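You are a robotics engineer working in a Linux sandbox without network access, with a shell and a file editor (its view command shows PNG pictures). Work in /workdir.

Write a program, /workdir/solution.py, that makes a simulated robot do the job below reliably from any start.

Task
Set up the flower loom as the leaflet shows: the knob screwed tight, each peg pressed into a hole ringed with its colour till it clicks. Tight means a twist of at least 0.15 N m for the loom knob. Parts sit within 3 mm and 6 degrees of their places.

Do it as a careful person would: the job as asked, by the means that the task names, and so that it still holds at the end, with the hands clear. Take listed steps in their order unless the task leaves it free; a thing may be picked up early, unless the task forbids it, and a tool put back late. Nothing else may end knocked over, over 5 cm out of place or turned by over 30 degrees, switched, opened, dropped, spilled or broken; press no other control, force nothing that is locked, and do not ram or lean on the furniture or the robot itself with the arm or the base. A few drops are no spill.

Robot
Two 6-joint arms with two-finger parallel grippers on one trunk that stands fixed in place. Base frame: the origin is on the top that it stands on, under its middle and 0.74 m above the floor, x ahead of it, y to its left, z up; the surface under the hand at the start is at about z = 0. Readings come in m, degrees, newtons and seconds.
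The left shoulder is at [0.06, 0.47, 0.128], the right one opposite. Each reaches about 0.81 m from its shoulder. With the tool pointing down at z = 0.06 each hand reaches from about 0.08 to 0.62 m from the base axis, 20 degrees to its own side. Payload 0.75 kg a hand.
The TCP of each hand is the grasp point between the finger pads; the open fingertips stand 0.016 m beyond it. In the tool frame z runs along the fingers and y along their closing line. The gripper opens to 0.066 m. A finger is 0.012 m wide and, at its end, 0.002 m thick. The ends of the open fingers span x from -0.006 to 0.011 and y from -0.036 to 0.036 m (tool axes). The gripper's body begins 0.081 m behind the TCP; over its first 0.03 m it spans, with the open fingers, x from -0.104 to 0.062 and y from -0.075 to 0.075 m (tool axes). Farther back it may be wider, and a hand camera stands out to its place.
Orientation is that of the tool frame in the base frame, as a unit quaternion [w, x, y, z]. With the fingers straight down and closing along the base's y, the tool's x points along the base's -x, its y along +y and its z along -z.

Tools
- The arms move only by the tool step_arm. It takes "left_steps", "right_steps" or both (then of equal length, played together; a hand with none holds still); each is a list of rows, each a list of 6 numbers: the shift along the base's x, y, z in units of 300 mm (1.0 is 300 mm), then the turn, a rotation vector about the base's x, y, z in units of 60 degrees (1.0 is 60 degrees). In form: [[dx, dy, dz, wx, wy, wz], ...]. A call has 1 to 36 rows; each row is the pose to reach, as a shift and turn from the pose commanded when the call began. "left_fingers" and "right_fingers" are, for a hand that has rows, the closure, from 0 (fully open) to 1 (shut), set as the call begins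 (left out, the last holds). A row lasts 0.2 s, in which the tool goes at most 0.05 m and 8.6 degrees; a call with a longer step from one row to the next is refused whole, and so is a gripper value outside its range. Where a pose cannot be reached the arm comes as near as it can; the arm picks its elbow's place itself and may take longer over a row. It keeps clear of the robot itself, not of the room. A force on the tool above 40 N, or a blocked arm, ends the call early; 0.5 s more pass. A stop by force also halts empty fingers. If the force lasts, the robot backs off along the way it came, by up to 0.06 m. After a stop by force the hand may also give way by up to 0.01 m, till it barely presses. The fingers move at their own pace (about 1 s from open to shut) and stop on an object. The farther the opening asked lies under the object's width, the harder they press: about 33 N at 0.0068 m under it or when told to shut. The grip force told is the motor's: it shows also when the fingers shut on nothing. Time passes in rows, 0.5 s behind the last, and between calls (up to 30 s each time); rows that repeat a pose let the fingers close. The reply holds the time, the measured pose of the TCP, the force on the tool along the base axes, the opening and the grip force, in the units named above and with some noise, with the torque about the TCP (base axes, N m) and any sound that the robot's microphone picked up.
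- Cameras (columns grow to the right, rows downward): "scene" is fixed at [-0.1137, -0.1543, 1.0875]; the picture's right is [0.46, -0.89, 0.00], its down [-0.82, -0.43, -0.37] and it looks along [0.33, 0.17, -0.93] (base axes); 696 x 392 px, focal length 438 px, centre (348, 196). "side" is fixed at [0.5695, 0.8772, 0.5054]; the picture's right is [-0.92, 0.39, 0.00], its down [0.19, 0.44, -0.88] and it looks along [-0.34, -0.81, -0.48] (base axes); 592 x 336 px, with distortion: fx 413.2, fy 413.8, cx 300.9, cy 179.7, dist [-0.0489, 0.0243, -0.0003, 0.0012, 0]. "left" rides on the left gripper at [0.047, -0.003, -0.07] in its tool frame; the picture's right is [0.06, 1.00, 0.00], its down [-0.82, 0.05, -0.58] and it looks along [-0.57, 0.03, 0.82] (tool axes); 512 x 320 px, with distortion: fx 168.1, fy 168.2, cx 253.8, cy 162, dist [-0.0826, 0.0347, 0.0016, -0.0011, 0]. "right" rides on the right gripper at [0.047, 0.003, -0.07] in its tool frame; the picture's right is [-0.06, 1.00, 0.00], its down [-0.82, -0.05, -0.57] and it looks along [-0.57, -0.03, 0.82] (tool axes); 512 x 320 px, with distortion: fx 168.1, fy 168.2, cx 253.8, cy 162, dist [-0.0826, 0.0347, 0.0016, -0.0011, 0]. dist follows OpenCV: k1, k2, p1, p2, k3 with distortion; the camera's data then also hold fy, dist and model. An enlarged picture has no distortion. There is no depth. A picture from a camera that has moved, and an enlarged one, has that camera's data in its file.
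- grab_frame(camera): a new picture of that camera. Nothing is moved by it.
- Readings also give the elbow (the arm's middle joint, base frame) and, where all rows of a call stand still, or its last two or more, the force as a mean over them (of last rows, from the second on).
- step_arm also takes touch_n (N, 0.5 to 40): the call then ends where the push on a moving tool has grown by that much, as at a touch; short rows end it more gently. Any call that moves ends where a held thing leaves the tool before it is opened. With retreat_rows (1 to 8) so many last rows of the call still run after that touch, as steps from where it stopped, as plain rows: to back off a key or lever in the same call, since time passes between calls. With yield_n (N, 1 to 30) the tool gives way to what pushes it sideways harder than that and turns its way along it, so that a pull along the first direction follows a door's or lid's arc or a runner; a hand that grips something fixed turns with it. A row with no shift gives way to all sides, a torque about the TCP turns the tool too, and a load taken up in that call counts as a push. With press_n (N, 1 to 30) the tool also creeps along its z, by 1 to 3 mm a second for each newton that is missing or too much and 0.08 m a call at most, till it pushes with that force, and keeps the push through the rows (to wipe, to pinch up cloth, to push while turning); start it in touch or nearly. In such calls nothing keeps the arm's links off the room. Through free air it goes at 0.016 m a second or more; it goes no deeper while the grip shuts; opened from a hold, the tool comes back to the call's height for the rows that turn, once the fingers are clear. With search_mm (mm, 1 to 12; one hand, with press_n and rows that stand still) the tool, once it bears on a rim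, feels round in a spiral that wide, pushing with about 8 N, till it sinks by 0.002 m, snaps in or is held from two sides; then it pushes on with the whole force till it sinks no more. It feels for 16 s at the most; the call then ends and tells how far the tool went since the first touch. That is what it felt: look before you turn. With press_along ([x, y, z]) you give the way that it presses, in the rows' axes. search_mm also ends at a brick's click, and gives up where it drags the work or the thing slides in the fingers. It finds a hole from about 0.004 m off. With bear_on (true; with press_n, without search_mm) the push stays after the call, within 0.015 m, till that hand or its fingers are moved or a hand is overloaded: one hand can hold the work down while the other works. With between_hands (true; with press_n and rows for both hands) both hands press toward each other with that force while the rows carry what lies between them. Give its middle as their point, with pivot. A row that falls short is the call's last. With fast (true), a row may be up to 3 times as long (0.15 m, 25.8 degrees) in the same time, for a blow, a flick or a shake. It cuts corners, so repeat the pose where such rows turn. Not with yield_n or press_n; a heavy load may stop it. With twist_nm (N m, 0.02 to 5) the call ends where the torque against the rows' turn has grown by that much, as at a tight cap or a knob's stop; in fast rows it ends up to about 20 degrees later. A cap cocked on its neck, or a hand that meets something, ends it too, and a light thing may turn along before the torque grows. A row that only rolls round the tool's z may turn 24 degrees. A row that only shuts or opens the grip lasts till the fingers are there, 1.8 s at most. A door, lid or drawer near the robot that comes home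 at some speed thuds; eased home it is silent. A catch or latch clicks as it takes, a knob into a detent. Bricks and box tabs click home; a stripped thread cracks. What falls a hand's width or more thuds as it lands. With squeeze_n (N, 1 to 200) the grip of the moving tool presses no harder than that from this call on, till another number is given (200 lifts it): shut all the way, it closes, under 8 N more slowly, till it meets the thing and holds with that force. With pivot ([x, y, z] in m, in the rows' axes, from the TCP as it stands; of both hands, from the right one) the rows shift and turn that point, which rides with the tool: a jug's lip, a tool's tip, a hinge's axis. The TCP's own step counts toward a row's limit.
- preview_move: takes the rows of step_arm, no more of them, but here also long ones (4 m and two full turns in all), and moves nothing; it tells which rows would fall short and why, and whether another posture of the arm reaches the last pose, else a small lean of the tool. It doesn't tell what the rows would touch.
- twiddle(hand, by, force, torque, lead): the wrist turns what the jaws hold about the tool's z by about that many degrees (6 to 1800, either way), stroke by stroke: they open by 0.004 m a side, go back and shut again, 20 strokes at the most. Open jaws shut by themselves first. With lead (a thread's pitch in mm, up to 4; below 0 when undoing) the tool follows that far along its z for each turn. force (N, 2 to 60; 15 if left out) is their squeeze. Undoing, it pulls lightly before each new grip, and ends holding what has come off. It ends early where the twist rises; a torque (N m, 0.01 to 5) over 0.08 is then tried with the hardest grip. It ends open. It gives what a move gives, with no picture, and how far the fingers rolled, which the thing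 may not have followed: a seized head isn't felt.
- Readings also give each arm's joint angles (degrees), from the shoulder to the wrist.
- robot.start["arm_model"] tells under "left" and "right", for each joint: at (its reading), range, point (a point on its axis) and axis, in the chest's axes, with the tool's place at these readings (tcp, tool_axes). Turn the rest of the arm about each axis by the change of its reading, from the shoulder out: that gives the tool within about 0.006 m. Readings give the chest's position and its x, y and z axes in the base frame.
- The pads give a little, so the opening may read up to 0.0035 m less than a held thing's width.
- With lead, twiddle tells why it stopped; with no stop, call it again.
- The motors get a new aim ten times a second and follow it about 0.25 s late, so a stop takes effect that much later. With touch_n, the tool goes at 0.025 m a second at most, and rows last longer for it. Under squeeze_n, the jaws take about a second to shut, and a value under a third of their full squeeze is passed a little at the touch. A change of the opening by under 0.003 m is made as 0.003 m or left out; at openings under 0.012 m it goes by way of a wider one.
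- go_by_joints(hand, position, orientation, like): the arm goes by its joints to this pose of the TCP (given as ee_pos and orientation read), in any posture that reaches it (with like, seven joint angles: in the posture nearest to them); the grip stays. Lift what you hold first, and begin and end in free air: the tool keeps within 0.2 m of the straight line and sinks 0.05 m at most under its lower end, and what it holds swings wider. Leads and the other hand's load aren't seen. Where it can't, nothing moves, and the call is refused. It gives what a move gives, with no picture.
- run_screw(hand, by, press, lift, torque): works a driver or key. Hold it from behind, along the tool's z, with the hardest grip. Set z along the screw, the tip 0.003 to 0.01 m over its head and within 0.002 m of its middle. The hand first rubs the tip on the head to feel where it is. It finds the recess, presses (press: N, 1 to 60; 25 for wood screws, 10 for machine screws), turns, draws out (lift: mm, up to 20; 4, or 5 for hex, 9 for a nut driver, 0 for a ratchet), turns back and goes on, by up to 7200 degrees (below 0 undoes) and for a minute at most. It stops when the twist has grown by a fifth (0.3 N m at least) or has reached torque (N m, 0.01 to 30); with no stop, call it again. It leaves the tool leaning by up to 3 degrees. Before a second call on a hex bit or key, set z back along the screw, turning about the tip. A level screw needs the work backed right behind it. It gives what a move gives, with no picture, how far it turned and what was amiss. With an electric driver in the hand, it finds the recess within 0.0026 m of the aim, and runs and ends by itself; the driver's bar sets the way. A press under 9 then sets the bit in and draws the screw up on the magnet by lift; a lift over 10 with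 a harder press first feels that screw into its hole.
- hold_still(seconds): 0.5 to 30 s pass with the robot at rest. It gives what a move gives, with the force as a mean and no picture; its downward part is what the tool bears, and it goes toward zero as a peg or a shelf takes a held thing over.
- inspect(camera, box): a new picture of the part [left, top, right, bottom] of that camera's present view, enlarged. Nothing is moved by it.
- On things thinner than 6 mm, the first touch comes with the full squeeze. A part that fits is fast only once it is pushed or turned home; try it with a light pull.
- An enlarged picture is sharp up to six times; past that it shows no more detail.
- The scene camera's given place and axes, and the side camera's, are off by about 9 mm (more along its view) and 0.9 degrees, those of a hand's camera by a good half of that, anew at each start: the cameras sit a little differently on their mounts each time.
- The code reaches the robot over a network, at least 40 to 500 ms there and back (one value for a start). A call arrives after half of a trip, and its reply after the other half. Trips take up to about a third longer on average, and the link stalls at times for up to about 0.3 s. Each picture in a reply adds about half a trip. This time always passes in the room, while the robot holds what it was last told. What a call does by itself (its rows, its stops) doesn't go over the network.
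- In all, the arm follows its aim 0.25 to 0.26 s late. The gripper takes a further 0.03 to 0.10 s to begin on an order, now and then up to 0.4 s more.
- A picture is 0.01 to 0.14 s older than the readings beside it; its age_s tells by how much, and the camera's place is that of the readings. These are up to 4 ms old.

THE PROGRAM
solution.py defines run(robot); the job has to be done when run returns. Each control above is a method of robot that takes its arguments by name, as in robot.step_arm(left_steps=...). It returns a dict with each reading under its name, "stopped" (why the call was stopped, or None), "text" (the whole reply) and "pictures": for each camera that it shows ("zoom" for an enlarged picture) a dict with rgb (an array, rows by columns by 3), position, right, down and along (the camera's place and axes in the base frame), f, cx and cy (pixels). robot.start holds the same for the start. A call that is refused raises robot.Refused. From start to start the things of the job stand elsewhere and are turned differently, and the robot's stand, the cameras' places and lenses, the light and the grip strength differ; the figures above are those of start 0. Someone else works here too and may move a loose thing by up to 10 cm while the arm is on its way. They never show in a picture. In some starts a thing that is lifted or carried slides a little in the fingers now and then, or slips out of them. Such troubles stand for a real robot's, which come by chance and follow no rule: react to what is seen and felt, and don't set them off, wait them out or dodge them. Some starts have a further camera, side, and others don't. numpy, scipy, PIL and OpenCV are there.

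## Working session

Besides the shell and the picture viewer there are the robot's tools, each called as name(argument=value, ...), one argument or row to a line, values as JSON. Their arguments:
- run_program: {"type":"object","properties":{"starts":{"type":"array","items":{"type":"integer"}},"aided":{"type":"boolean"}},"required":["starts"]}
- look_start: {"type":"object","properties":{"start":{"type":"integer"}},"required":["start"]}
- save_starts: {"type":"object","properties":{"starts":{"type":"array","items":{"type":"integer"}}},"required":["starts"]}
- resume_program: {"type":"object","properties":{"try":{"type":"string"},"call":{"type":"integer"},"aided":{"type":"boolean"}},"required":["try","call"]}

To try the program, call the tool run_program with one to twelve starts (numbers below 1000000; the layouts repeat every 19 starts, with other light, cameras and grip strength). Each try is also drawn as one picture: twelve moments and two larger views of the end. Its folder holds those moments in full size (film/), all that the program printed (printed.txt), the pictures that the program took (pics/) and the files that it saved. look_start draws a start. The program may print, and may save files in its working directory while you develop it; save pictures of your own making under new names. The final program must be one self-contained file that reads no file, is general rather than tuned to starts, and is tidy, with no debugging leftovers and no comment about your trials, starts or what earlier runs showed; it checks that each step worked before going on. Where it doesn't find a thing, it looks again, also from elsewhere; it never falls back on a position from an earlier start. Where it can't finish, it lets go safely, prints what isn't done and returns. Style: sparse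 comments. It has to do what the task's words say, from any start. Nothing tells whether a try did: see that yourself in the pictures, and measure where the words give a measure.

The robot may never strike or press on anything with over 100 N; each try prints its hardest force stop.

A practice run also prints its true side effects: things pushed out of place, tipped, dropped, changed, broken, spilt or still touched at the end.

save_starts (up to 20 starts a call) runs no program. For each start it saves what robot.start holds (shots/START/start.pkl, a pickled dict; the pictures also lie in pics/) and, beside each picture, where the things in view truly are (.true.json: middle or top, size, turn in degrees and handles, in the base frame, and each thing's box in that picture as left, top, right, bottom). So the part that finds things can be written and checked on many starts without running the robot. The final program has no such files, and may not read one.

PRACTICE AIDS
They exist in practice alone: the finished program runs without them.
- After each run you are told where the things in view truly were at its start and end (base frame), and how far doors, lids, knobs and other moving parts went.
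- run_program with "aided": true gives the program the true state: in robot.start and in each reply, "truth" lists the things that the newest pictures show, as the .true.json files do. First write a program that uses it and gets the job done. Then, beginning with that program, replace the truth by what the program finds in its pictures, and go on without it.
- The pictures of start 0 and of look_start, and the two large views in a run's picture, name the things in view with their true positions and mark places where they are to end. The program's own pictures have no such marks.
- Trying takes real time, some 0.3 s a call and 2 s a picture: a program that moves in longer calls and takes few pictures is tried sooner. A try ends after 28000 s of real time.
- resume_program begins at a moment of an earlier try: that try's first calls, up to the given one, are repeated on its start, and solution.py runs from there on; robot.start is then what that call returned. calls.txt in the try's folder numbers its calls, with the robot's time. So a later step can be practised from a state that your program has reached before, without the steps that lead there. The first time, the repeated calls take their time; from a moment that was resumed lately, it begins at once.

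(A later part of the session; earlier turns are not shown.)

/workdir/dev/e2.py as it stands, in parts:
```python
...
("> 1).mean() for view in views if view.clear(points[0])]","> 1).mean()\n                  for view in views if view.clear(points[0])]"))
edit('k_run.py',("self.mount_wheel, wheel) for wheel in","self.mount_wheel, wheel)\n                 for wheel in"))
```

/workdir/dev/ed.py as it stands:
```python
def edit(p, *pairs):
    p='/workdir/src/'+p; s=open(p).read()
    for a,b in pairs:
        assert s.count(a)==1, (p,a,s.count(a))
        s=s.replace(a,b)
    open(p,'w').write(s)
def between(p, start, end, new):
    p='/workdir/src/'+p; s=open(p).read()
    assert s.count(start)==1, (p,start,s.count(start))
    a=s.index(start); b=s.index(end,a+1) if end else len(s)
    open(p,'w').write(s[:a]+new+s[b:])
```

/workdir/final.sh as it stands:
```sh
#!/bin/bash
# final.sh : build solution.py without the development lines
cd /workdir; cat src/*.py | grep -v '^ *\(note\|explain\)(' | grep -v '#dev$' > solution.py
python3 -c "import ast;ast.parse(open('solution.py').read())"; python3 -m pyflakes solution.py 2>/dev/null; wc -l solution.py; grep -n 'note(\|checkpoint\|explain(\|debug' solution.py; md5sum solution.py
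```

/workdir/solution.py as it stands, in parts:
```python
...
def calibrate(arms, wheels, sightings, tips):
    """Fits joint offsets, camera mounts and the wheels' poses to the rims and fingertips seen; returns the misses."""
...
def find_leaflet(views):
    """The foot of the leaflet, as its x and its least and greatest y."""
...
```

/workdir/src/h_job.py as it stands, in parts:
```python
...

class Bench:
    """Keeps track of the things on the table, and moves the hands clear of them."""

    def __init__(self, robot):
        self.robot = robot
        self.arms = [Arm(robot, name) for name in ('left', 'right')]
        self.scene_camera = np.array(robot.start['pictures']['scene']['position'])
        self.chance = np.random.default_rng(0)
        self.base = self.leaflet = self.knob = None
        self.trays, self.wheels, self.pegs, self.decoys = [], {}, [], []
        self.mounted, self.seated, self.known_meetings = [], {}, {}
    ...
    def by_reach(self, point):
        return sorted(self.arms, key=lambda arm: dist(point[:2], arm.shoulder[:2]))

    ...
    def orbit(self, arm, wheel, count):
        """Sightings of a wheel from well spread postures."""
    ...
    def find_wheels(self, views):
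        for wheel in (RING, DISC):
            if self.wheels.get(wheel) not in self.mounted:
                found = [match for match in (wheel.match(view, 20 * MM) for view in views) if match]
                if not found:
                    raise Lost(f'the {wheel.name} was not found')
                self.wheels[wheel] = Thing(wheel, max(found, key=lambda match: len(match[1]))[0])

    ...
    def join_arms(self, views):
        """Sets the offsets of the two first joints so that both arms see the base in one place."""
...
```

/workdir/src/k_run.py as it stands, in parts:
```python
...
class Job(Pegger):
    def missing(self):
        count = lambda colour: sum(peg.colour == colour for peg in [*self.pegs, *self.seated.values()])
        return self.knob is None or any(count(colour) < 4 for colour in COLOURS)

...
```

```bash
cd /workdir; sed -n 1500,1900p solution.py
```

```text
# Where to aim, beside the place that was seen, in one attempt after the other.
GROPING = np.vstack([np.zeros((2, 3)), polar(1.3 * MM, np.arange(4) * np.pi / 2), polar(2.4 * MM, np.arange(6) * np.pi / 3)])
KNOB_LOOSE, KNOB_TIGHT = 65 * MM, 58 * MM


class Fitter(Bench):
    def reach(self, arm, thing, G, opening, gap=16 * MM, across=1.3 * MM, lead=True):
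        """Goes down from above to the grasp G."""
        if lead:
            arm.glide(backed(G, gap + 10 * MM), .08, opening=opening)
        arm.line_up(backed(G, gap), G[:3, 2], across)
        arm.creep(G)
        if 1.2 * MM < abs(arm.miss(G)[2]) < 3.5 * MM and arm.miss(G)[2] * arm.stiffness() > -6:
            arm.creep(backed(G, np.clip(arm.miss(G)[2], -2.5 * MM, 2.5 * MM)))
        if arm.miss(G)[2] < -1.5 * MM:
            arm.line(backed(G, -arm.miss(G)[2]), .04)
        if dist(arm.miss(G) * [1, 1, .75], 0) > 4.5 * MM:
            raise Failed(f'the fingers did not get to the {thing.part.name}')

    def take(self, arm, thing, widths, squeeze=200):
        arm.fingers(0, squeeze_n=squeeze)
        if not widths[0] * MM < arm.width < widths[1] * MM:
            raise Failed(f'the fingers missed the {thing.part.name}')
        arm.held, arm.grip, arm.clasp = thing, inv(arm.T) @ thing.T, arm.width
        if thing.part in (PEG, KNOB):
            arm.grip[1, 3] -= thing.part.middle(arm.grip)[1]

    def check_hold(self, arm):
        if arm.width < arm.clasp / 2:
            thing, arm.held = arm.held, None
            if thing.part is PEG:
                thing.T = PEG.at(PEG.middle(arm.T @ arm.grip) * [1, 1, 0] + UP * 10 * MM, [1, 0, 0])
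            raise (Failed if thing.part is PEG else Lost)(f'the {thing.part.name} slipped out of the {arm.name} hand')

    def release(self, arm, opening, rise=.04):
        thing, arm.held, T = arm.held, None, arm.T
        thing.T = T @ arm.grip
        arm.relax(arm.q, 1.5)
        arm.fingers(opening)
        arm.line(backed(T, rise))

    def free_spots(self, arm):
        """Places on the table or a tray with nothing near them, the nearest first."""
        patch = np.vstack([polar(r, np.arange(12) * np.pi / 6, 3 * MM) for r in (8 * MM, 20 * MM, 32 * MM, 42 * MM)])
        blocks = self.obstacles()
        spots = np.array(list(itertools.product(np.arange(.06, .5, .02), np.arange(.1, .46, .02) * arm.side, (0, 6 * MM))))
        for spot in sorted(spots, key=lambda spot: dist(spot, arm.T[:3, 3])):
            gaps = np.min([block.gaps(spot + patch) for block in blocks], 0)
            if .24 < dist(spot[:2], arm.shoulder[:2]) < .5 and gaps.min() > 0 and gaps.max() < 6 * MM:
                yield spot

    def lay_down(self, arm, lean):
        """Lets the held thing go on a free spot, with the hand leaning by that much."""
        blocks = self.obstacles()
        for spot, swing in itertools.product(itertools.islice(self.free_spots(arm), 25), (0, 60, -60, 120, -120, 180)):
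            T = pose(rot(UP * (np.arctan2(*(spot - arm.shoulder)[1::-1]) + swing * DEG)) @ DOWN @ rot([0, lean, 0]))
            balls = np.vstack([hand_at(T, arm.width), arm.held.balls(T @ arm.grip)])
            lowest = (balls[:, 2] - balls[:, 3]).min()
            T = shifted(T, spot - arm.held.part.middle(T @ arm.grip) * [1, 1, 0] + UP * (MM - lowest))
            if (arm.ik(T) is not None and arm.ik(backed(T, .04), 2 * DEG) is not None
                    and clearance(hand_at(T, arm.width)[HAND[:, 3] > .01], blocks) > 3 * MM
                    and self.fits(arm, shifted(T, UP * .04), .015, blocks) is not None):
                self.move(arm, shifted(T, UP * .04))
                arm.glide(shifted(T, UP * .012))
                arm.line(T, .03)
                return self.release(arm, min(arm.width + 14 * MM, OPEN))
        raise Failed(f'there is no free spot for the {arm.held.part.name}')

    def lower_wheel(self, arm, seat, entry):
        """Lowers the held wheel step by step into its seat. It meets the base at height `entry`."""
        height = lambda: (arm.T @ arm.grip - seat)[2, 3]
        for aside in GROPING[:7]:
            over = lambda level: shifted(seat, rot(UP * yaw_of(arm.T)) @ aside + UP * level) @ inv(arm.grip)
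            arm.line_up(over(entry + 4 * MM), -UP, MM, arm.grip[:3, 3])
            for level in np.linspace(entry - 5 * MM, -4 * MM, round(entry / (4 * MM)) + 1):
                arm.line(over(level), .03)
                if height() > max(level, 2 * MM) + 3 * MM:
                    arm.press(over(height() - 3 * MM), 2)
                    if height() > level + 6 * MM:
                        break
            if height() < 5 * MM:
                return
            arm.line(over(entry + 14 * MM), .06)
            self.check_hold(arm)
        raise Failed(f'the {arm.held.part.name} does not go into its place')

    def trace_wheel(self, wheel, views):
        T = self.wheels[wheel].T
        for found in filter(None, (wheel.match(view, T[2, 3], yaw_of(T)) for view in views)):
            T = found[0]
        T, give = (levelled(T), [.03, .03, 2 * MM, .003, .003, .2]) if self.seated else (T, np.repeat([.03, .2], 3))
        T, seen = wheel.trace(T, views, give, 9 * MM)
        if seen.sum() < 3:
            raise Lost(f'the {wheel.name} is not where it was')
        return T

    def study_wheel(self, arm, wheel):
        thing = self.wheels[wheel]
        thing.T = self.trace_wheel(wheel, self.views_round(arm, thing.middle, wheel.radius + .04, 2, 15 * DEG, .23))

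    def study_loom(self, arm):
        """Finds the loom anew, as this arm sees it."""
        views = self.views_round(arm, self.base[:3, 3] + UP * PLATE_TOP, .13, 2, 13 * DEG, .24)
        if not self.mounted:
            base, agree = fit_base(self.base, views, MM)
            if agree < .6:
                raise Lost('the base is not where it was')
            self.place_base(base)
            return views
        ring = self.wheels[RING]
        self.shift_loom(self.trace_wheel(RING, views) @ inv(ring.T))
        if self.wheels[DISC] in self.mounted and not self.seated:
            disc = inv(ring.T) @ self.trace_wheel(DISC, views)
            self.wheels[DISC].T = ring.T @ flat(*disc[:2, 3], 0, yaw_of(disc))
        return views

    def follow_loom(self, view, least=1.5):
        """Corrects the loom's pose by a close view of it."""
        ring, wheels = self.wheels[RING], [thing for thing in self.mounted if thing.part is not KNOB]
        rims = Rims(np.vstack([apply(inv(ring.T) @ thing.T, thing.part.holes) for thing in wheels]),
                    np.concatenate([thing.part.tints for thing in wheels]))
        T, seen = rims.trace(levelled(ring.T), [view], [5 * MM, 5 * MM, 3 * MM, .005, .005, .04], 12 * MM)
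        if seen.sum() < least:
            raise Lost('the loom is not where it was')
        self.shift_loom(T @ inv(ring.T))

    def wheel_in_hand(self, arm):
        self.check_hold(arm)
        wheel = arm.held.part
        view = arm.look((arm.T @ arm.grip)[:3, 3], wheel.radius + (.02 if wheel is RING else .05))
        T, seen = wheel.trace(arm.T @ arm.grip, [view], [3 * MM] * 3 + [.04] * 3, 14 * MM)
        if seen.sum() < 1.4:
            raise Failed(f'the {wheel.name} was not seen in the hand')
        arm.grip = inv(arm.T) @ T
        return view

    def seat_of(self, wheel, quarter):
        return levelled(self.base @ flat(0, 0, WHEEL_TOP, wheel.turn + quarter * np.pi / 2))

    def plan_wheel(self, arm, wheel):
        """A grip on the wheel, and the quarter turn by which it then goes on the base."""
        thing, plans = self.wheels[wheel], []
        blocks = self.obstacles(thing)
        beside = [block for other in self.things() if other is not thing for block in other.blocks()] + self.room()
        beside += [block for T in self.trays for block in tray_blocks(T)[1:]]
        sides, fixed = (1, -1) if wheel is RING else (0,), self.room() + self.stands()
        for yaw, side, lean in itertools.product(np.arange(24) * 15 * DEG, sides, (0, 12 * DEG, 22 * DEG)):
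            R = DOWN @ rot([0, lean, 0])
            G = flat(0, 0, 0, yaw) @ pose(R, np.array([0, side * 75, (-11 if side else 3) + 3 * lean]) * MM - R @ TIP)
            q = self.fits(arm, thing.T @ G, -5 * MM, blocks)
            if q is None or arm.straight(shifted(thing.T @ G, UP * .07), q) is None:
                continue
            room = min(clearance(hand_at(thing.T @ G, 44 * MM), beside), 8 * MM)
            for quarter in range(4):
                ends = [arm.ik(shifted(self.seat_of(wheel, quarter) @ G, UP * h)) for h in (0, .075)]
                if all(end is not None for end in ends) and clearance(thinned(arm.balls(ends[0])), fixed) > .015:
                    cost = np.abs(q - ends[0]).max() + 3 * (arm.stretch(q) + arm.stretch(ends[0])) + .3 * abs(q[5]) + 6 * lean
                    plans.append((cost - room / (2 * MM), G, quarter))
        if not plans:
            raise Failed(f'the {arm.name} arm cannot carry the {wheel.name} to the base')
        return min(plans, key=lambda plan: plan[0])[1:]

    def mount_wheel(self, wheel):
        thing = self.wheels[wheel]
        arm = self.by_reach(thing.middle)[0]
        self.park(self.other(arm))
        self.study_loom(arm)
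        self.study_wheel(arm, wheel)
        G, quarter = self.plan_wheel(arm, wheel)
        self.move(arm, backed(thing.T @ G, .05), opening=44 * MM, rest=3)
        view = arm.look(thing.middle, wheel.radius + .02)
        thing.T, seen = wheel.trace(thing.T, [view], [3 * MM, 3 * MM, MM, .005, .005, .02], 8 * MM)
        if seen.sum() < 2:
            raise Lost(f'the {wheel.name} is not where it was')
        self.reach(arm, thing, thing.T @ G, 44 * MM)
        self.take(arm, thing, (20, 33))
        arm.line(shifted(arm.T, UP * .06), .06)
        self.wheel_in_hand(arm)
        entry = 12 * MM if wheel is RING else STUD_TOP - WHEEL_TOP
        over = lambda height: shifted(self.seat_of(wheel, quarter), UP * height) @ inv(arm.grip)
        self.move(arm, over(.066), speed=.1)
        self.wheel_in_hand(arm)
        arm.glide(over(entry + 16 * MM), .06, rest=3)
        view = self.wheel_in_hand(arm)
        if wheel is DISC:
            self.follow_loom(view, 1)
        seat = self.seat_of(wheel, quarter)
        self.lower_wheel(arm, seat, entry)
        self.release(arm, 44 * MM)
        self.study_wheel(arm, wheel)
        off = difference(thing.T, seat)
        if dist(off[:2], 0) > 12 * MM or abs(off[2]) > 5 * MM or tilt_of(thing.T) > 2 * DEG:
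            raise Lost(f'the {wheel.name} does not lie flat on the base')
        self.base = thing.T @ inv(seat) @ self.base if wheel is RING else self.base
        self.mounted.append(thing)

    def study_knob(self, arm):
        knob = self.knob
        views = self.views_round(arm, knob.middle, .04, 3, 28 * DEG, .15)
        shots = [(view, knob_mask(view, knob.middle)) for view in views]
        T, _ = KNOB.trace(knob.T, shots, (.02, .02, .01, .5, .5), (12 * MM, 5 * MM, 2 * MM))
        guesses = [T] + [KNOB.at(KNOB.middle(T), axis) for axis in (-UP, *polar(1, np.arange(4) * np.pi / 4))]
        fits = [fit_knob(P, views, (.01, .01, .01, .7, .7)) for P in guesses]
        T, likeness = max(((T, sharpness + KNOB.overlap(T, shots)) for T, sharpness in fits), key=lambda fit: fit[1])
        if likeness < 2.3 - .05 * min(self.setbacks, 3):
            self.decoys.append(knob.middle)
            raise Lost('the knob is not where it was')
        knob.T = knob_upright(T, views)

    def knob_seat(self, height, yaw=0.):
        """The knob's pose on the stud, with its foot at that height."""
        stud = apply(self.wheels[DISC].T, UP * (height + KNOB.length - WHEEL_TOP))
        return pose(rot(UP * yaw) @ DOWN, stud)

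    def plan_knob(self, arm):
        """A grasp of the knob, the opening for it, and the knob's turn on the stud."""
        plans, blocks, seat = [], self.obstacles(self.knob), self.knob_seat(KNOB_LOOSE)
        facing = np.arctan2(*(seat[:3, 3] - arm.shoulder)[1::-1])
        for yaw, depth, lean in itertools.product(np.arange(24) * 15 * DEG, (15 * MM, 11 * MM), (0, 12 * DEG, 22 * DEG)):
            R = rot([0, -lean, 0])
            G = pose(R, UP * (depth - 5 * MM) - R @ (TIP - UP * 5 * MM))
            T = self.knob.T @ flat(0, 0, 0, yaw) @ G
            q = self.fits(arm, backed(T, .04), 0, blocks)
            ends = [arm.ik(shifted(self.knob_seat(KNOB_LOOSE, facing) @ G, UP * h)) for h in (0, .04)]
            if q is None or arm.ik(T) is None or any(end is None for end in ends):
                continue
            for opening in (42 * MM, 34 * MM):
                room = min(clearance(hand_at(T, opening), blocks), opening / 2 - 14 * MM, 4 * MM)
                plans.append((room / MM + depth / (4 * MM) - .5 * abs(q[5]) + 4 * abs(T[2, 1]) - 8 * lean, yaw, T, opening))
        if not plans:
            raise Failed('the knob is out of reach')
        _, yaw, T, opening = max(plans, key=lambda plan: plan[0])
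        self.knob.T = self.knob.T @ flat(0, 0, 0, yaw)
        return T, opening, facing

    def knob_in_hand(self, arm):
        """Looks whether the knob has slid in the fingers."""
        held = arm.T @ arm.grip
        T, _ = fit_knob(held, [arm.look(KNOB.middle(held), .03)], (4 * MM, .3 * MM, 4 * MM, .01, .03))
        if 2 * MM < dist(KNOB.middle(T), KNOB.middle(held)) < 9 * MM:
            arm.grip = inv(arm.T) @ T

    def lower_knob(self, arm, yaw):
        """Feels the held knob onto the stud; where it meets the stud's tip it stays 4 mm higher."""
        for attempt, aside in enumerate(GROPING):
            arm.glide(self.knob_seat(KNOB_LOOSE + .02, yaw) @ inv(arm.grip), rest=3)
            self.check_hold(arm)
            level = self.base[2, 3]
            self.follow_loom(arm.look(self.wheels[DISC].middle, DISC.radius + .02))
            if attempt:
                self.shift_loom(pose(p=UP * (level - self.base[2, 3])))
                self.knob_in_hand(arm)
            T, foot = shifted(self.knob_seat(KNOB_LOOSE, yaw), aside) @ inv(arm.grip), apply(arm.grip, UP * KNOB.length)
            height = lambda: (apply(arm.T, foot) - apply(T, foot))[2]
            arm.line_up(shifted(T, UP * 9 * MM), -UP, .8 * MM, foot)
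            arm.line(shifted(T, UP * MM), .03)
            for force in (2, 3, 4):
                arm.press(T, force)
                if height() < (1.4 + .15 * attempt) * MM:
                    return
        raise Failed('the knob does not go onto the stud')

    def take_knob(self, arm, G, opening):
        self.move(arm, backed(G, .04), opening=opening, rest=3)
        view = arm.look(self.knob.middle, .04)
        if KNOB.overlap(self.knob.T, [(view, knob_mask(view, self.knob.middle))]) < .5:
            raise Lost('the knob is not where it was')
        self.decoys.append(self.knob.middle)
        self.reach(arm, self.knob, G, opening, gap=19 * MM)
        self.take(arm, self.knob, (24, 32))
        self.decoys.pop()
        arm.line(shifted(arm.T, UP * .05), .06)
        self.check_hold(arm)

    def tip_knob(self, arm):
        """Lets a knob that lies on its side or its top go so tilted that it settles a quarter turn nearer to upright."""
        axis, plans, blocks = self.knob.T[:3, 2], [], self.obstacles(self.knob)
        ways = [axis] if abs(axis[2]) < .8 else polar(1, np.arange(12) * np.pi / 6)
        for way, roll, lean, opening in itertools.product(ways, (0, 15, -15), (25, 15, 5), (42 * MM, 34 * MM)):
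            R = axes(way, -UP) @ rot([roll * DEG, 0, 0]) @ rot([0, lean * DEG, 0])
            G = pose(R, self.knob.middle - R @ (TIP - UP * 5 * MM))
            above = (backed(G, .04), shifted(G, UP * .05))
            if arm.ik(G) is not None and all(self.fits(arm, T, 0, blocks) is not None for T in above):
                room = min(clearance(hand_at(G, opening), blocks), opening / 2 - 14 * MM, 4 * MM)
                plans.append((room / MM + (lean - abs(roll)) / 10, G, opening))
        if not plans:
            raise Failed('the knob is out of reach')
        self.take_knob(arm, *max(plans, key=lambda plan: plan[0])[1:])
        self.lay_down(arm, -48 * DEG)
        self.knob.T = KNOB.at(self.knob.middle - UP * 5 * MM, -UP)

    def set_knob(self):
        if self.knob is None:
            raise Lost('the knob was not found')
        arm = self.by_reach(self.knob.middle)[0]
        self.study_loom(arm)
        self.study_knob(arm)
        if self.knob.T[2, 2] > -.75:
            return self.tip_knob(arm)
        if dist(self.knob.middle, KNOB.middle(self.knob_seat(KNOB_LOOSE))) > .01:
            G, opening, yaw = self.plan_knob(arm)
            self.take_knob(arm, G, opening)
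            self.move(arm, shifted(self.knob_seat(KNOB_LOOSE, yaw), UP * .04) @ inv(arm.grip), speed=.1)
            self.lower_knob(arm, yaw)
            self.release(arm, 42 * MM)
        self.knob.T, self.strokes = self.knob_seat(KNOB_LOOSE), 0
        self.mounted.append(self.knob)

    def wrench(self, arm):
        """Grips the knob hard and turns on till the pads slip; returns the twist that it bore."""
        arm.fingers(0, squeeze_n=200)
        arm.lean(arm.q, -3 * UP)
        twists, peak = [], 0
        while len(twists) < (7 if peak > .1 else 3) and peak < .3:
            arm.roll(5 * DEG, 3 * DEG, rest=0)
            twists.append(arm.twist)
            peak = sum(sorted(twists)[-3:]) / 3
        return peak

    def knob_grasp(self, yaw):
        return self.knob_seat(KNOB_TIGHT, yaw) @ pose(p=UP * 11 * MM - TIP)

    def reach_for_knob(self, arm, yaw):
        """Brings the open fingers round the knob on the stud."""
        self.move(arm, backed(self.knob_grasp(yaw), .045), opening=40 * MM, rest=3)
        view = arm.look(self.wheels[DISC].middle, DISC.radius + .02)
        self.follow_loom(view)
        if KNOB.overlap(self.knob.T, [(view, knob_mask(view, self.knob.middle))]) < .4:
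            self.mounted.remove(self.knob)
            raise Lost('the knob is not on the stud')
        arm.glide(backed(self.knob_grasp(yaw), .032))
        arm.line_up(backed(self.knob_grasp(yaw), .022), -UP, MM)
        arm.glide(self.knob_grasp(yaw))

    def close_on_knob(self, arm, yaw, squeeze):
        self.follow_loom(arm.look(self.wheels[DISC].middle, DISC.radius + .02), .8)
        for _ in range(2):
            if dist(arm.miss(self.knob_grasp(yaw)) * [1, .7, .6], 0) > 1.3 * MM:
                arm.glide(self.knob_grasp(yaw))
        arm.relax(arm.goal, 3.5 if self.strokes < 4 else 1.5)
        arm.fingers(0, squeeze_n=squeeze)
        if arm.width < 20 * MM:
            raise Stopped('the fingers missed the knob')

    def tighten_knob(self):
        """Runs the knob down with a grip so light that it slips before the loom turns, and tries now and then to tighten it."""
        arm, stroke = self.by_reach(self.knob.middle)[0], 240 * DEG
        yaw = np.arctan2(*(self.knob.middle - arm.shoulder)[1::-1]) + stroke / 2
        self.reach_for_knob(arm, yaw)
        for _ in range(24):
            self.strokes += 1
            try:
                self.close_on_knob(arm, yaw, np.clip(self.strokes / 3, 4.5, 8))
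                if self.strokes > 10 and self.strokes % 2:
                    self.tight = self.wrench(arm) > .22
                else:
                    arm.roll(stroke)
                arm.fingers(40 * MM, squeeze_n=200)
            except Stopped:
                arm.fingers(40 * MM, squeeze_n=200)
                arm.line(shifted(arm.T, UP * .04))
                self.reach_for_knob(arm, yaw)
                continue
            if self.tight:
                arm.line(shifted(arm.T, UP * .04))
                self.knob.T = self.knob_seat(KNOB_TIGHT)
                return self.study_loom(arm)
            arm.roll(difference(self.knob_grasp(yaw), arm.fk(arm.goal))[3:] @ -UP % -(2 * np.pi))
        raise Failed('the knob does not get tight')


# ---------------------------------------------------------------- pegs

PIN, HEAD = 11 * MM, 4.5 * MM
LEANS = np.array([15, 25, 35, 43]) * DEG
Grasp = namedtuple('Grasp', 'worth room peg T opening kind')


def head_grasp(lean):
    """The hand, in the frame of a peg that it holds from behind by the head."""
    R = rot([0, -lean, 0])
    return pose(R, UP * HEAD - R @ PADS)


def head_touch(lean):
    """The shut hand, in the frame of a peg on whose head it presses."""
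    R = rot([0, -lean, 0])
    return pose(R, -R @ (CORNER - [1.5 * MM, 0, 0]))


def spun(T, x=(1, 0, 0)):
    """The same peg, with its frame's x towards that direction."""
    return pose(axes(x, T[:3, 2]), T[:3, 3])


def peg_grasps(P, lean):
    """Ways to take a peg, as (drawback, hand's pose, opening, gap to the peg, kind); the drawbacks count like mm of room."""
    axis, ways = P[:3, 2], []
    if abs(axis[2]) > .7:
        top, kind = (P, 'head') if axis[2] < 0 else (PEG.at(PEG.middle(P), -axis), 'any')
```

```bash
cd /workdir; sed -n 1900,2240p solution.py
```

```text
        top, kind = (P, 'head') if axis[2] < 0 else (PEG.at(PEG.middle(P), -axis), 'any')
        for yaw, opening in itertools.product(np.arange(12) * np.pi / 6, (26, 19)):
            ways.append((0, spun(top, polar(1, yaw)) @ head_grasp(lean), opening, opening / 2 - 6, kind))
    if abs(axis[2]) < .85:
        down = axes(UP, axis)[:, 0] * -1
        for flip, roll, lean, s, depth, (opening, aside) in itertools.product(
                (1, -1), (0, 12, -12, 25, -25), (0, 15, -15, 30, -30), (25, 22.5, 16, 30), (4.5, 3),
                ((24, 0), (18, 0), (14, 0), (18, 2.5), (18, -2.5), (13, .7), (13, -.7))):
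            R = axes(-axis * flip, rot(axis * roll * DEG) @ down)
            tip = apply(P, UP * s * MM) + R @ [0, aside * MM, depth * MM]
            R = R @ rot([0, lean * DEG, 0])
            fit = flip > 0 and 22 < s < 26 and lean > -20
            drawback = abs(roll) / 25 + abs(lean) / 25 + abs(s - 25) / 8 + (4.5 - depth) / 2 + abs(aside) / 5
            drawback += lean < 0 if fit else 2.5
            ways.append((drawback, pose(R, tip - R @ TIP), opening, opening / 2 - abs(aside) - 4.4, 'shaft' if fit else 'any'))
        for flip, skew, lean, aside, (opening, ahead) in itertools.product(
                (1, -1), (0, 7, -7, 14, -14), (0, 15, -15, 28, -28), (0, 2, -2), ((60, 0), (54, 0), (58, 3), (58, -3))):
            R = axes(np.cross(axis * flip, down), down) @ rot(UP * skew * DEG)
            tip = PEG.middle(P) + R @ [aside * MM, ahead * MM, (4 - abs(lean) / 20) * MM]
            R = R @ rot([0, lean * DEG, 0])
            drawback = 3 + abs(lean) / 25 + abs(aside) / 4 + abs(skew) / 14
            ways.append((drawback, pose(R, tip - R @ TIP), opening, opening / 2 - abs(ahead) - 24, 'ends'))
    return ways


class Pegger(Fitter):
    def holes(self, colour):
        """The empty holes of a colour, as (wheel, number)."""
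        return [(wheel, k) for wheel in self.wheels for k in np.flatnonzero(wheel.tints == colour)
                if (wheel, k) not in self.seated]

    def peg_seat(self, hole, yaw=0.):
        wheel, k = hole
        return pose(rot(UP * yaw) @ DOWN, apply(self.wheels[wheel].T, wheel.holes[k]) + UP * (PEG.length - PIN))

    def plan_hole(self, arm, holes, grasps):
        """One of the holes, the peg's turn in it and the number of the first of the grasps that serves."""
        for hole in sorted(holes, key=lambda hole: dist(self.peg_seat(hole)[:2, 3], arm.shoulder[:2])):
            blocks = self.obstacles(self.seated.get(hole))
            facing = np.arctan2(*(self.peg_seat(hole)[:3, 3] - arm.shoulder)[1::-1])
            yaws = facing + np.radians([0, 20, -20, 40, -40, 70, -70])
            for margin, (k, G), yaw in itertools.product((9 * DEG, 3 * DEG), enumerate(grasps), yaws):
                T = self.peg_seat(hole, yaw) @ G
                reached = all(arm.ik(shifted(T, UP * h), margin) is not None for h in (0, .06))
                if reached and clearance(hand_at(T, 24 * MM), blocks) > 3 * MM:
                    return hole, yaw, k
        raise Failed(f'the {arm.name} hand cannot reach the hole')

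    def lean_for(self, arm, colour):
        return LEANS[self.plan_hole(arm, self.holes(colour), [head_grasp(lean) for lean in LEANS])[2]]

    def note_peg(self, peg):
        """Enters a peg as loose, or as standing in its hole."""
        for hole in self.holes(peg.colour):
            if dist(peg.middle, PEG.middle(self.peg_seat(hole))) < 7 * MM and peg.T[2, 2] < -.95:
                peg.T, self.seated[hole] = self.peg_seat(hole), peg
                return
        self.pegs.append(peg)

    def study_pegs(self, arm, place, radius=.06):
        """Looks at a place from two sides and takes the pegs there anew; returns those seen well."""
        views = self.views_round(arm, place, radius, 2, 24 * DEG, .1 + radius)
        self.trays = [fit_tray(T, views) for T in self.trays]
        levels = np.array([10, 26] + [48, 34] * bool(dist(place[:2], self.base[:2, 3]) < PLATE + radius)) * MM

        def inside(peg):
            away = dist(peg.middle[:2], place[:2])
            clear = all(view.clear(peg.middle, 14 * MM * view.scale(peg.middle)) and view.steepness(peg.middle) > .6
                        for view in views)
            return away < .02 or away < radius and clear

        old = sorted(filter(inside, self.pegs), key=lambda peg: dist(peg.middle, place))
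        rest, new = [peg for peg in self.pegs if peg not in old], []
        for colour in COLOURS:
            known = [peg for peg in old if peg.colour == colour]
            for T in find_pegs(self.peg_shots(views, colour, rest), (.02, .02, .01, 1, .4), [peg.T for peg in known], levels):
                peg = Thing(PEG, T, colour)
                peg.inherit(known)
                if inside(peg) or all(dist(other.middle, peg.middle) > .03 for other in rest if other.colour == colour):
                    new.append(peg)
        self.pegs = rest
        for peg in new:
            self.note_peg(peg)
        return [peg for peg in new if inside(peg) and peg in self.pegs]

    def trace_peg(self, peg, T, views, give, reaches=(6 * MM, 2 * MM), search=0.):
        shots = self.peg_shots(views, peg.colour, [other for other in self.pegs if other is not peg])
        start = PEG.slid(T, *shots[0], search) if search else T
        for k, (view, mask) in enumerate(shots):
            cover = PEG.cover(view, start)
            shots[k] = view, touching(mask | cover & (view.score(peg.colour) > .55), cover)
        T, overlap = PEG.trace(start, shots, give, reaches)
        if overlap < .55 or dist(PEG.middle(T), PEG.middle(start)) > .018:
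            raise Failed(f'a {peg.colour} peg is not where it should be')
        return T

    def peg_in_hand(self, arm, view=None):
        """Measures the grip. One picture tells little of the distance, so that counts in part unless the peg has slid."""
        self.check_hold(arm)
        view = view or arm.look(PEG.middle(arm.T @ arm.grip), .03)
        T = self.trace_peg(arm.held, arm.T @ arm.grip, [view], (2 * MM, 2 * MM, 2 * MM, .15, .15), (8 * MM, 2 * MM))
        grip = inv(arm.T) @ T
        held, eye = apply(inv(arm.grip), PADS) * UP, arm.mount[:3, 3]
        moved, ray = apply(grip, held) - apply(arm.grip, held), unit(PADS - eye)
        if dist(np.cross(moved, ray), 0) < 1.8 * MM:
            grip = shifted(grip, -.7 * (moved @ ray) * unit(PEG.middle(grip) - eye))
        arm.grip = grip

    def plan_peg(self, arm, peg):
        """The grasp with the most room for the fingers, other than those tried; loose pegs nearby give way a little."""
        close = lambda blocks: [block for block in blocks if block.gaps(peg.middle[None])[0] < .2]
        grounds, stands = close(self.grounds()), close(self.stands())
        floors = [block for block in grounds if block.half[0] > .09]
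        loose = close(block for other in self.pegs if other is not peg for block in other.blocks())
        firm = close(self.room() + [block for thing in self.things() if thing not in self.pegs for block in thing.blocks()])
        firm += [block for block in grounds if block not in floors]
        skin = apply(peg.T, np.vstack([polar(r, np.arange(12) * np.pi / 6, s) for s, r in PEG.outline]))
        lift = np.clip(min(block.gaps(skin).min() for block in grounds), -3 * MM, 3 * MM)
        floors = [Block(shifted(inv(block.back), UP * lift), block.half + [2 * MM, 2 * MM, 0]) for block in floors]
        lean = self.lean_for(arm, peg.colour) if abs(peg.T[2, 2]) > .7 and self.holes(peg.colour) else 0
        ways = [(drawback + 2.5 * sum(dist(difference(G, T)[3:], 0) < 20 * DEG for T in peg.tried), G, *way)
                for drawback, G, *way in peg_grasps(peg.T, lean)]
        best = Grasp(-20, -20, peg, None, 0, '')
        for drawback, G, opening, gap, kind in sorted(ways, key=lambda way: way[0] - min(way[3], 4)):
            if min(gap, 4) - drawback <= best.worth:
                break
            balls = hand_at(G, opening * MM)
            hard, soft, floor, berth = (clearance(balls, blocks) / MM for blocks in (firm, loose, floors, stands))
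            room = min(gap, 4, hard, 3 * hard - 3, soft + 1, 3 * floor + 3, berth - 6)
            poses = (G, backed(G, .045), shifted(G, UP * .05))
            if room - drawback > best.worth and all(arm.ik(T, 4 * DEG) is not None for T in poses):
                best = Grasp(room - drawback, room, peg, G, opening * MM, kind)
        return best

    def take_by_ends(self, arm, peg):
        """Turns the fingers into line with the peg first, lest its pin wedge between a finger and the rack."""
        T = arm.fk(arm.goal)
        skew = wrap(np.arctan2(*peg.T[1::-1, 2]) - np.arctan2(*T[1::-1, 1]), np.pi)
        if abs(skew) > 3 * DEG:
            arm.line(nudged(T, np.r_[0, 0, 0, UP * np.clip(skew, -6 * DEG, 6 * DEG)]), .03)
        try:
            self.take(arm, peg, (45.5, 49), squeeze=14)
        except Failed:
            arm.fingers(min(arm.width + 12 * MM, OPEN), squeeze_n=200)
            arm.line(shifted(arm.T, UP * 8 * MM), .03)
            arm.fingers(OPEN)
            raise

    def take_peg(self, arm, grasp):
        peg, opening, kind = grasp.peg, grasp.opening, grasp.kind
        if not kind:
            raise Failed(f'a {peg.colour} peg is out of reach')
        peg.tried.append(grasp.T)
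        self.move(arm, backed(grasp.T, .04), opening=opening, rest=3)
        T = self.trace_peg(peg, peg.T, [arm.look(peg.middle, .035)], (4 * MM, 4 * MM, .15 * MM, .1, .02))
        G, peg.T = T @ inv(peg.T) @ grasp.T, T
        self.reach(arm, peg, G, opening, 14 * MM, 1.3 * MM if opening > 20 * MM else .9 * MM)
        if kind == 'ends':
            self.take_by_ends(arm, peg)
        else:
            self.take(arm, peg, (3 if kind == 'any' else 5, 13))
        arm.line(shifted(arm.T, (-peg.T[:3, 2] if kind == 'head' else UP) * .04), .06)
        self.check_hold(arm)

    def lay_peg_down(self, arm):
        axis = arm.grip[:3, 2]
        arm.held.visits, arm.held.tried = 0, []
        slope = lambda lean: abs((rot([0, lean, 0]) @ axis)[2]) + abs(lean) / 20
        self.lay_down(arm, min(np.arange(-40, 41, 2) * DEG, key=slope))

    def meetings(self, giver, lean):
        """Poses of the peg in which it can pass from hand to hand, the best first."""
        taker, key = self.other(giver), (giver.name, lean)
        if key not in self.known_meetings:
            options = []
            for x, y, z, yaw, dip, spin in itertools.product((.18, .26, .34), (.02, .1, .18), (.13, .17), range(0, 141, 20),
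                                                             (20, 35, 50, 65), (-50, -25, 0, 25, 50)):
                axis = polar(np.cos(dip * DEG), yaw * DEG * giver.side, -np.sin(dip * DEG))
                P = pose(rot(axis * spin * DEG) @ axes(-UP, axis), np.array([x, y * giver.side, z]) - axis * 25 * MM)
                postures = [giver.ik(P @ pose(axes([0, 0, -1], [1, 0, 0]), UP * 25 * MM)), taker.ik(P @ head_grasp(lean))]
                if all(q is not None and q[4] > 38 * DEG for q in postures):
                    cost = sum(.5 * abs(q[3]) + .2 * abs(q[5]) + .5 * abs(q[4] - 80 * DEG) + 30 * (arm.stretch(q) - .37) ** 2
                               for arm, q in zip((giver, taker), postures))
                    options.append((cost + 8 * z - 5 * min(dist(P[:2, 3], self.base[:2, 3]), .17), P))
            self.known_meetings[key] = [P for _, P in sorted(options, key=lambda option: option[0])]
        return self.known_meetings[key]

    def plan_meeting(self, giver, lean):
        taker, blocks = self.other(giver), self.obstacles()
        grip = spun(giver.grip, UP)
        for P in self.meetings(giver, lean)[9 * (self.setbacks % 4):]:
            T, G = P @ inv(grip), P @ head_grasp(lean)
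            given = [self.fits(giver, backed(T, gap), .02, blocks) for gap in (0, .04)]
            taken = [self.fits(taker, backed(G, gap), .02, blocks) for gap in (-.005, .045)]
            if all(q is not None and q[4] > 30 * DEG for q in given + taken):
                if between(giver.balls(given[0])[HAND_BODY], taker.balls(taken[0])[HAND_BODY]) > 10 * MM:
                    return T
        raise Failed('the hands cannot meet')

    def pass_peg(self, giver):
        """The other hand takes the peg, which this one holds by its shaft, by the head."""
        taker, peg = self.other(giver), giver.held
        lean = self.lean_for(taker, peg.colour)
        self.move(giver, self.plan_meeting(giver, lean), rest=3)
        self.peg_in_hand(giver)
        bare = apply(inv(giver.grip), [11.5 * MM, 0, 0])[2]
        if abs(giver.grip[0, 2]) < .75 or bare < 10.5 * MM:
            raise Failed('a peg lies badly in the fingers')
        peg.T = giver.T @ spun(giver.grip, UP)
        sides = [peg.T @ head_grasp(lean) @ pose(p=(.008, y, -.045)) for y in (.03, -.03, 0)]
        side = next((T for T in sides if self.fits(taker, T, .02, self.obstacles()) is not None), sides[-1])
        self.move(taker, side, opening=26 * MM, rest=3)
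        views = [taker.look(peg.middle, .03)]
        peg.T = self.trace_peg(peg, peg.T, views, (6 * MM, 6 * MM, 6 * MM, .04, .04), (4 * MM, 2 * MM), 14 * MM)
        taker.line(backed(peg.T @ head_grasp(lean), .035), rest=0)
        taker.glide(backed(peg.T @ head_grasp(lean), .02), rest=3)
        views.append(taker.look(peg.middle, .03))
        peg.T = self.trace_peg(peg, peg.T, views, (3 * MM, 3 * MM, 3 * MM, .04, .04), (3 * MM, 1.5 * MM))
        G = backed(peg.T @ head_grasp(lean), np.clip(13.5 * MM - bare, 0, 2.5 * MM))
        self.reach(taker, peg, G, 26 * MM, 9 * MM, lead=False)
        self.take(taker, peg, (min(giver.clasp / MM + 1.8, 9.5) if self.setbacks < 2 else 6, 13))
        giver.held = None
        giver.fingers(26 * MM)
        giver.line(backed(giver.T, .04))
        return taker

    def push_in(self, arm, T):
        """Feels the held peg's pin into its hole and pushes it towards the hand's pose T; False if it met the rim."""
        pin, width = apply(arm.grip, UP * PEG.length), arm.width
        height = lambda: (apply(arm.T, pin) - apply(T, pin))[2]
        deeper = lambda: shifted(T, UP * max(height() - 3 * MM, 0))
        # The soft wrist lets the pin slip away from the arm as it touches, so it comes in a little short.
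        entry = shifted(T, UP * PIN + unit(T[:3, 0] * [1, 1, 0]) * .8 * MM)
        arm.line_up(shifted(entry, UP * 4 * MM), -UP, MM, pin)
        arm.line(shifted(entry, -UP * 4 * MM), .03)
        for force, limit in ((2, 10.2), (4, 9.5), (7, 7.5), (10, 5.5), (13, 5.5)):
            if height() > limit * MM:
                return False
            if arm.press(deeper(), force):
                return arm.press(deeper(), max(force, 7))
            if height() < -2 * MM or arm.width < width - .6 * MM:
                break
        return True

    def stands_in(self, arm, seat):
        """Looks whether the held peg stands in its hole; where it cannot be made out, the feel counts."""
        view, give = arm.look(PEG.middle(seat), .035), (.3 * MM, .3 * MM, 5 * MM, .03, .03)
        try:
            T = self.trace_peg(arm.held, shifted(seat, UP * 4 * MM), [view], give, (9 * MM, 2 * MM))
        except Failed:
            return True
        arm.grip, off = inv(arm.T) @ T, T[:3, 3] - seat[:3, 3]
        return off[2] < 5 * MM and dist(off[:2], 0) < 5 * MM and T[2, 2] < -.98

    def seat_peg(self, arm):
        peg = arm.held
        self.peg_in_hand(arm)
        if arm.grip[2, 2] < .6:
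            raise Failed('a peg lies badly in the fingers')
        hole, yaw, _ = self.plan_hole(arm, self.holes(peg.colour), [inv(spun(arm.grip))])
        over = lambda height: shifted(self.peg_seat(hole, yaw), UP * height) @ inv(spun(arm.grip))
        self.move(arm, over(PIN + .047), rest=3)
        self.follow_loom(arm.look(apply(self.peg_seat(hole), UP * PEG.length), .07))
        for aside in GROPING[:8] @ self.peg_seat(hole, yaw)[:3, :3].T:
            arm.glide(over(PIN + .022), .06, rest=3)
            view = arm.look(apply(self.peg_seat(hole), UP * 18 * MM), .045)
            self.follow_loom(view, .8)
            self.peg_in_hand(arm, view)
            arm.heard = ''
            inside = self.push_in(arm, shifted(over(0), aside))
            peg.clicked = arm.clicked
            if peg.clicked or inside and self.stands_in(arm, self.peg_seat(hole)):
                self.pegs.remove(peg)
                self.seated[hole], peg.presses, arm.grip = peg, 0, inv(arm.T) @ self.peg_seat(hole)
                self.release(arm, 24 * MM)
                peg.clicked = arm.clicked
                return
            arm.line(shifted(arm.T, UP * .014), .06, rest=0)
        raise Failed('a peg does not go into its hole')

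    def unseat(self, hole):
        """Takes a peg for loose again, unless a closer look finds it standing in its hole."""
        peg = self.seated.pop(hole)
        self.pegs.append(peg)
        self.study_pegs(self.by_reach(peg.middle)[0], peg.middle)
        raise Failed(f'a {peg.colour} peg does not seem to be in its hole')

    def check_peg(self, hole, views):
        peg = self.seated[hole]
        points = apply(peg.T, np.vstack([polar(2.5 * MM, np.arange(4) * np.pi / 2, s * MM) for s in (2, 6, 12)]))
        shares = [(view.sample(view.score(peg.colour), view.project(points)) > 1).mean()
                  for view in views if view.clear(points[0])]
        if max(shares, default=1) < .4:
            self.unseat(hole)

    def press_home(self, hole):
        """Presses a peg that has not clicked yet with the shut fingertips."""
        peg, touches = self.seated[hole], [head_touch(lean) for lean in LEANS]
        arm = self.by_reach(peg.middle)[0]
        _, yaw, k = self.plan_hole(arm, [hole], touches)
        over = lambda height: shifted(self.peg_seat(hole, yaw), UP * height) @ touches[k]
        self.move(arm, over(.05), opening=OPEN, rest=3)
        view = arm.look(peg.middle, .06)
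        self.follow_loom(view, .8)
        self.check_peg(hole, [view])
        arm.glide(over(.025), opening=0)
        arm.line_up(over(.012), -UP, MM)
        arm.heard, peg.presses = '', peg.presses + 1
        arm.line(over(MM), .03)
        for force in (5, 10, 15, 19, 23)[:2 + peg.presses]:
            clicked = arm.press(over(MM), force)
            felt = (arm.T - over(0))[2, 3] > -5 * MM
            if clicked or not felt:
                break
        arm.line(shifted(arm.T, UP * .04))
        arm.fingers(24 * MM)
        peg.clicked = arm.clicked
        if not (peg.clicked or felt):
            self.unseat(hole)

    def fit_peg(self, colour):
        """Puts in one peg of that colour; one that lies awkwardly, or in its way, is only laid down elsewhere."""
        loose = [peg for peg in self.pegs if peg.colour == colour]
        if not loose:
            raise Lost(f'no loose {colour} peg was found')
        peg = min(loose, key=lambda peg: (peg.visits, -peg.middle[2]))
        arm, place = self.by_reach(peg.middle)[0], peg.middle
        peg.visits += 1
        found = [peg for peg in self.study_pegs(arm, place) if peg.colour == colour]
        if not found:
            return self.study_pegs(arm, place, .13)
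        peg = min(found, key=lambda peg: dist(peg.middle, place))
        grasp = self.plan_peg(arm, peg)
        if grasp.room < .5:
            beside = [other for other in self.pegs if other is not peg and between(peg.balls(), other.balls()) < 12 * MM]
            grasp = max([grasp] + [self.plan_peg(arm, other) for other in beside], key=lambda grasp: grasp.room)
        self.take_peg(arm, grasp)
        if grasp.peg.colour == colour and grasp.kind in ('head', 'shaft'):
            self.seat_peg(arm if grasp.kind == 'head' else self.pass_peg(arm))
        else:
            self.lay_peg_down(arm)
```

```bash
cd /workdir && grep -n "self.sightings\|self.tips\|self.poses\|\.48, -\.3\|self.leaflet" src/*.py; grep -n "def prepare" -A36 src/h_job.py
```

```text
src/h_job.py:19:        self.base = self.leaflet = self.knob = None
src/h_job.py:48:        x, low, high = self.leaflet or (.48, -.3, .3)
src/h_job.py:169:        views, self.tips = [], []
src/h_job.py:177:            self.tips += [(close[0], arm.width, px)] * (px is not None)
src/h_job.py:181:                self.sightings = [s for wheel, thing in self.wheels.items()
src/h_job.py:183:                self.poses = {wheel: thing.T for wheel, thing in self.wheels.items()}
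src/h_job.py:184:                misses = calibrate(self.arms, self.poses, self.sightings, self.tips)
src/h_job.py:185:                self.sightings = [s for s, miss in zip(self.sightings, misses) if miss < .6]
src/h_job.py:186:                if all(sum(view.arm is arm for _, view, _, _ in self.sightings) >= 8 for arm in self.arms):
src/h_job.py:225:            mask, alike = view.mask(colour), leaflet_cover(view, self.leaflet)
src/h_job.py:239:        skip = [np.bitwise_or.reduce([leaflet_cover(view, self.leaflet)] + covers(view)) for view in views]
src/h_job.py:249:        self.leaflet = find_leaflet(views) or (.48, -.3, .3)
165:    def prepare(self):
166-        """Looks the table over, and learns how the arms and their cameras differ from their readings."""
167-        for arm in self.arms:
168-            self.park(arm)
169-        views, self.tips = [], []
170-        for arm in self.arms:
171-            close = []
172-            own = self.survey(arm, SURVEYS[0], close)
173-            arm.tint, px = table_tint(own), fingertips(close)
174-            for view in own:
175-                view.balance(arm.tint)
176-            views += own
177-            self.tips += [(close[0], arm.width, px)] * (px is not None)
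178-        for attempt in range(3):
179-            try:
180-                self.find_wheels(views)
181-                self.sightings = [s for wheel, thing in self.wheels.items()
182-                                  for s in self.orbit(self.by_reach(thing.middle)[0], wheel, 10)]
183-                self.poses = {wheel: thing.T for wheel, thing in self.wheels.items()}
184-                misses = calibrate(self.arms, self.poses, self.sightings, self.tips)
185-                self.sightings = [s for s, miss in zip(self.sightings, misses) if miss < .6]
186-                if all(sum(view.arm is arm for _, view, _, _ in self.sightings) >= 8 for arm in self.arms):
187-                    return self.join_arms(views)
188-            except Failed:
189-                pass
190-            views = [view for arm in self.arms for view in self.survey(arm, SURVEYS[1 - attempt % 2])]
191-        raise Failed('the ring and the disc were not seen well enough')
192-
193-    def join_arms(self, views):
194-        """Sets the offsets of the two first joints so that both arms see the base in one place."""
195-        own = [[arm.placed(view) for view in views if view.arm is arm] for arm in self.arms]
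196-        base = find_base(views, [T for T in map(find_tray, own, (1, -1)) if T is not None])
197-        if base is None:
198-            raise Failed('the base was not found')
199-        seen = [fit_base(base, part, MM)[0] for part in own]
200-        swing = [np.r_[np.cross(arm.axes[0], T[:3, 3] - arm.shoulder)[:2], PLATE * arm.axes[0, 2]]
201-                 for arm, T in zip(self.arms, seen)]
```

```bash
cd /workdir/dev && python3 - <<'E'
from ed import *
edit('h_job.py',
("        self.base = self.leaflet = self.knob = None\n","        self.base, self.knob, self.leaflet = None, None, FAR_SIDE\n"),
("x, low, high = self.leaflet or (.48, -.3, .3)","x, low, high = self.leaflet"),
("find_leaflet(views) or (.48, -.3, .3)","find_leaflet(views) or self.leaflet"),
("views, self.tips = [], []","views, tips = [], []"),
("self.tips += [","tips += ["),
("""            try:
                self.find_wheels(views)
                self.sightings = [s for wheel, thing in self.wheels.items()
                                  for s in self.orbit(self.by_reach(thing.middle)[0], wheel, 10)]
                self.poses = {wheel: thing.T for wheel, thing in self.wheels.items()}
                misses = calibrate(self.arms, self.poses, self.sightings, self.tips)
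                self.sightings = [s for s, miss in zip(self.sightings, misses) if miss < .6]
                if all(sum(view.arm is arm for _, view, _, _ in self.sightings) >= 8 for arm in self.arms):
                    return self.join_arms(views)
            except Failed:
                pass
""","""            with suppress(Failed):
                self.find_wheels(views)
                sightings = [sighting for wheel, thing in self.wheels.items()
                             for sighting in self.orbit(self.by_reach(thing.middle)[0], wheel, 10)]
                misses = calibrate(self.arms, {wheel: thing.T for wheel, thing in self.wheels.items()}, sightings, tips)
                good = Counter(view.arm for (_, view, _, _), miss in zip(sightings, misses) if miss < .6)
                if all(good[arm] >= 8 for arm in self.arms):
                    return self.join_arms(views)
"""),
("""

class Bench:""","""
# The hands keep out of this part of the table till the leaflet has been seen.
FAR_SIDE = (.48, -.3, .3)


class Bench:"""))
edit('k_run.py',("return self.knob is None or any(","return self.knob is None or self.leaflet is FAR_SIDE or any("))
E
cd /workdir; sed -n 1,24p src/h_job.py; ./final.sh; awk 'length>128' solution.py; grep -n "poses\b" src/h_job.py; cp solution.py dev/final_v1.py
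```

```text
# ---------------------------------------------------------------- what is where

# Places of the hand, with its turn and its lean, from which an arm sees its half of the table.
SURVEYS = [[(.06, .21, -40, 0), (.22, .3, 15, 12), (.29, .23, -10, 0), (.39, .33, 10, 0), (.5, .27, -10, 0)],
           [(.02, .19, -70, 0), (.14, .1, -50, 0), (.24, .26, 30, 15), (.33, .46, 40, 10), (.33, .2, -30, 0),
            (.45, .45, 20, 0), (.43, .12, -30, 0), (.52, .3, 0, -10)]]

# The hands keep out of this part of the table till the leaflet has been seen.
FAR_SIDE = (.48, -.3, .3)


class Bench:
    """Keeps track of the things on the table, and moves the hands clear of them."""

    def __init__(self, robot):
        self.robot = robot
        self.arms = [Arm(robot, name) for name in ('left', 'right')]
        self.scene_camera = np.array(robot.start['pictures']['scene']['position'])
        self.chance = np.random.default_rng(0)
        self.base, self.knob, self.leaflet = None, None, FAR_SIDE
        self.trays, self.wheels, self.pegs, self.decoys = [], {}, [], []
        self.mounted, self.seated, self.known_meetings = [], {}, {}
2358 solution.py
1130:    def explain(batches, near, least):
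1144:    doubted = [T for T in known if not explain([[T, PEG.at(PEG.middle(T), -T[:3, 2])]], left, .8)]
1163:        if not explain(batches + [peg_guesses(view, px, z) for z in levels[1:]], near, .4):
94f41b54ce5b453edbf2704c5d2350eb  solution.py
120:            poses = (pose(R, (x, y * arm.side, .235) + self.chance.uniform(-1, 1, 3) * [1, 1, .3] * (spread + k * 3 * MM))
122:            for T in itertools.islice((T for T in poses if self.fits(arm, T, .015, blocks) is not None), 1):
```

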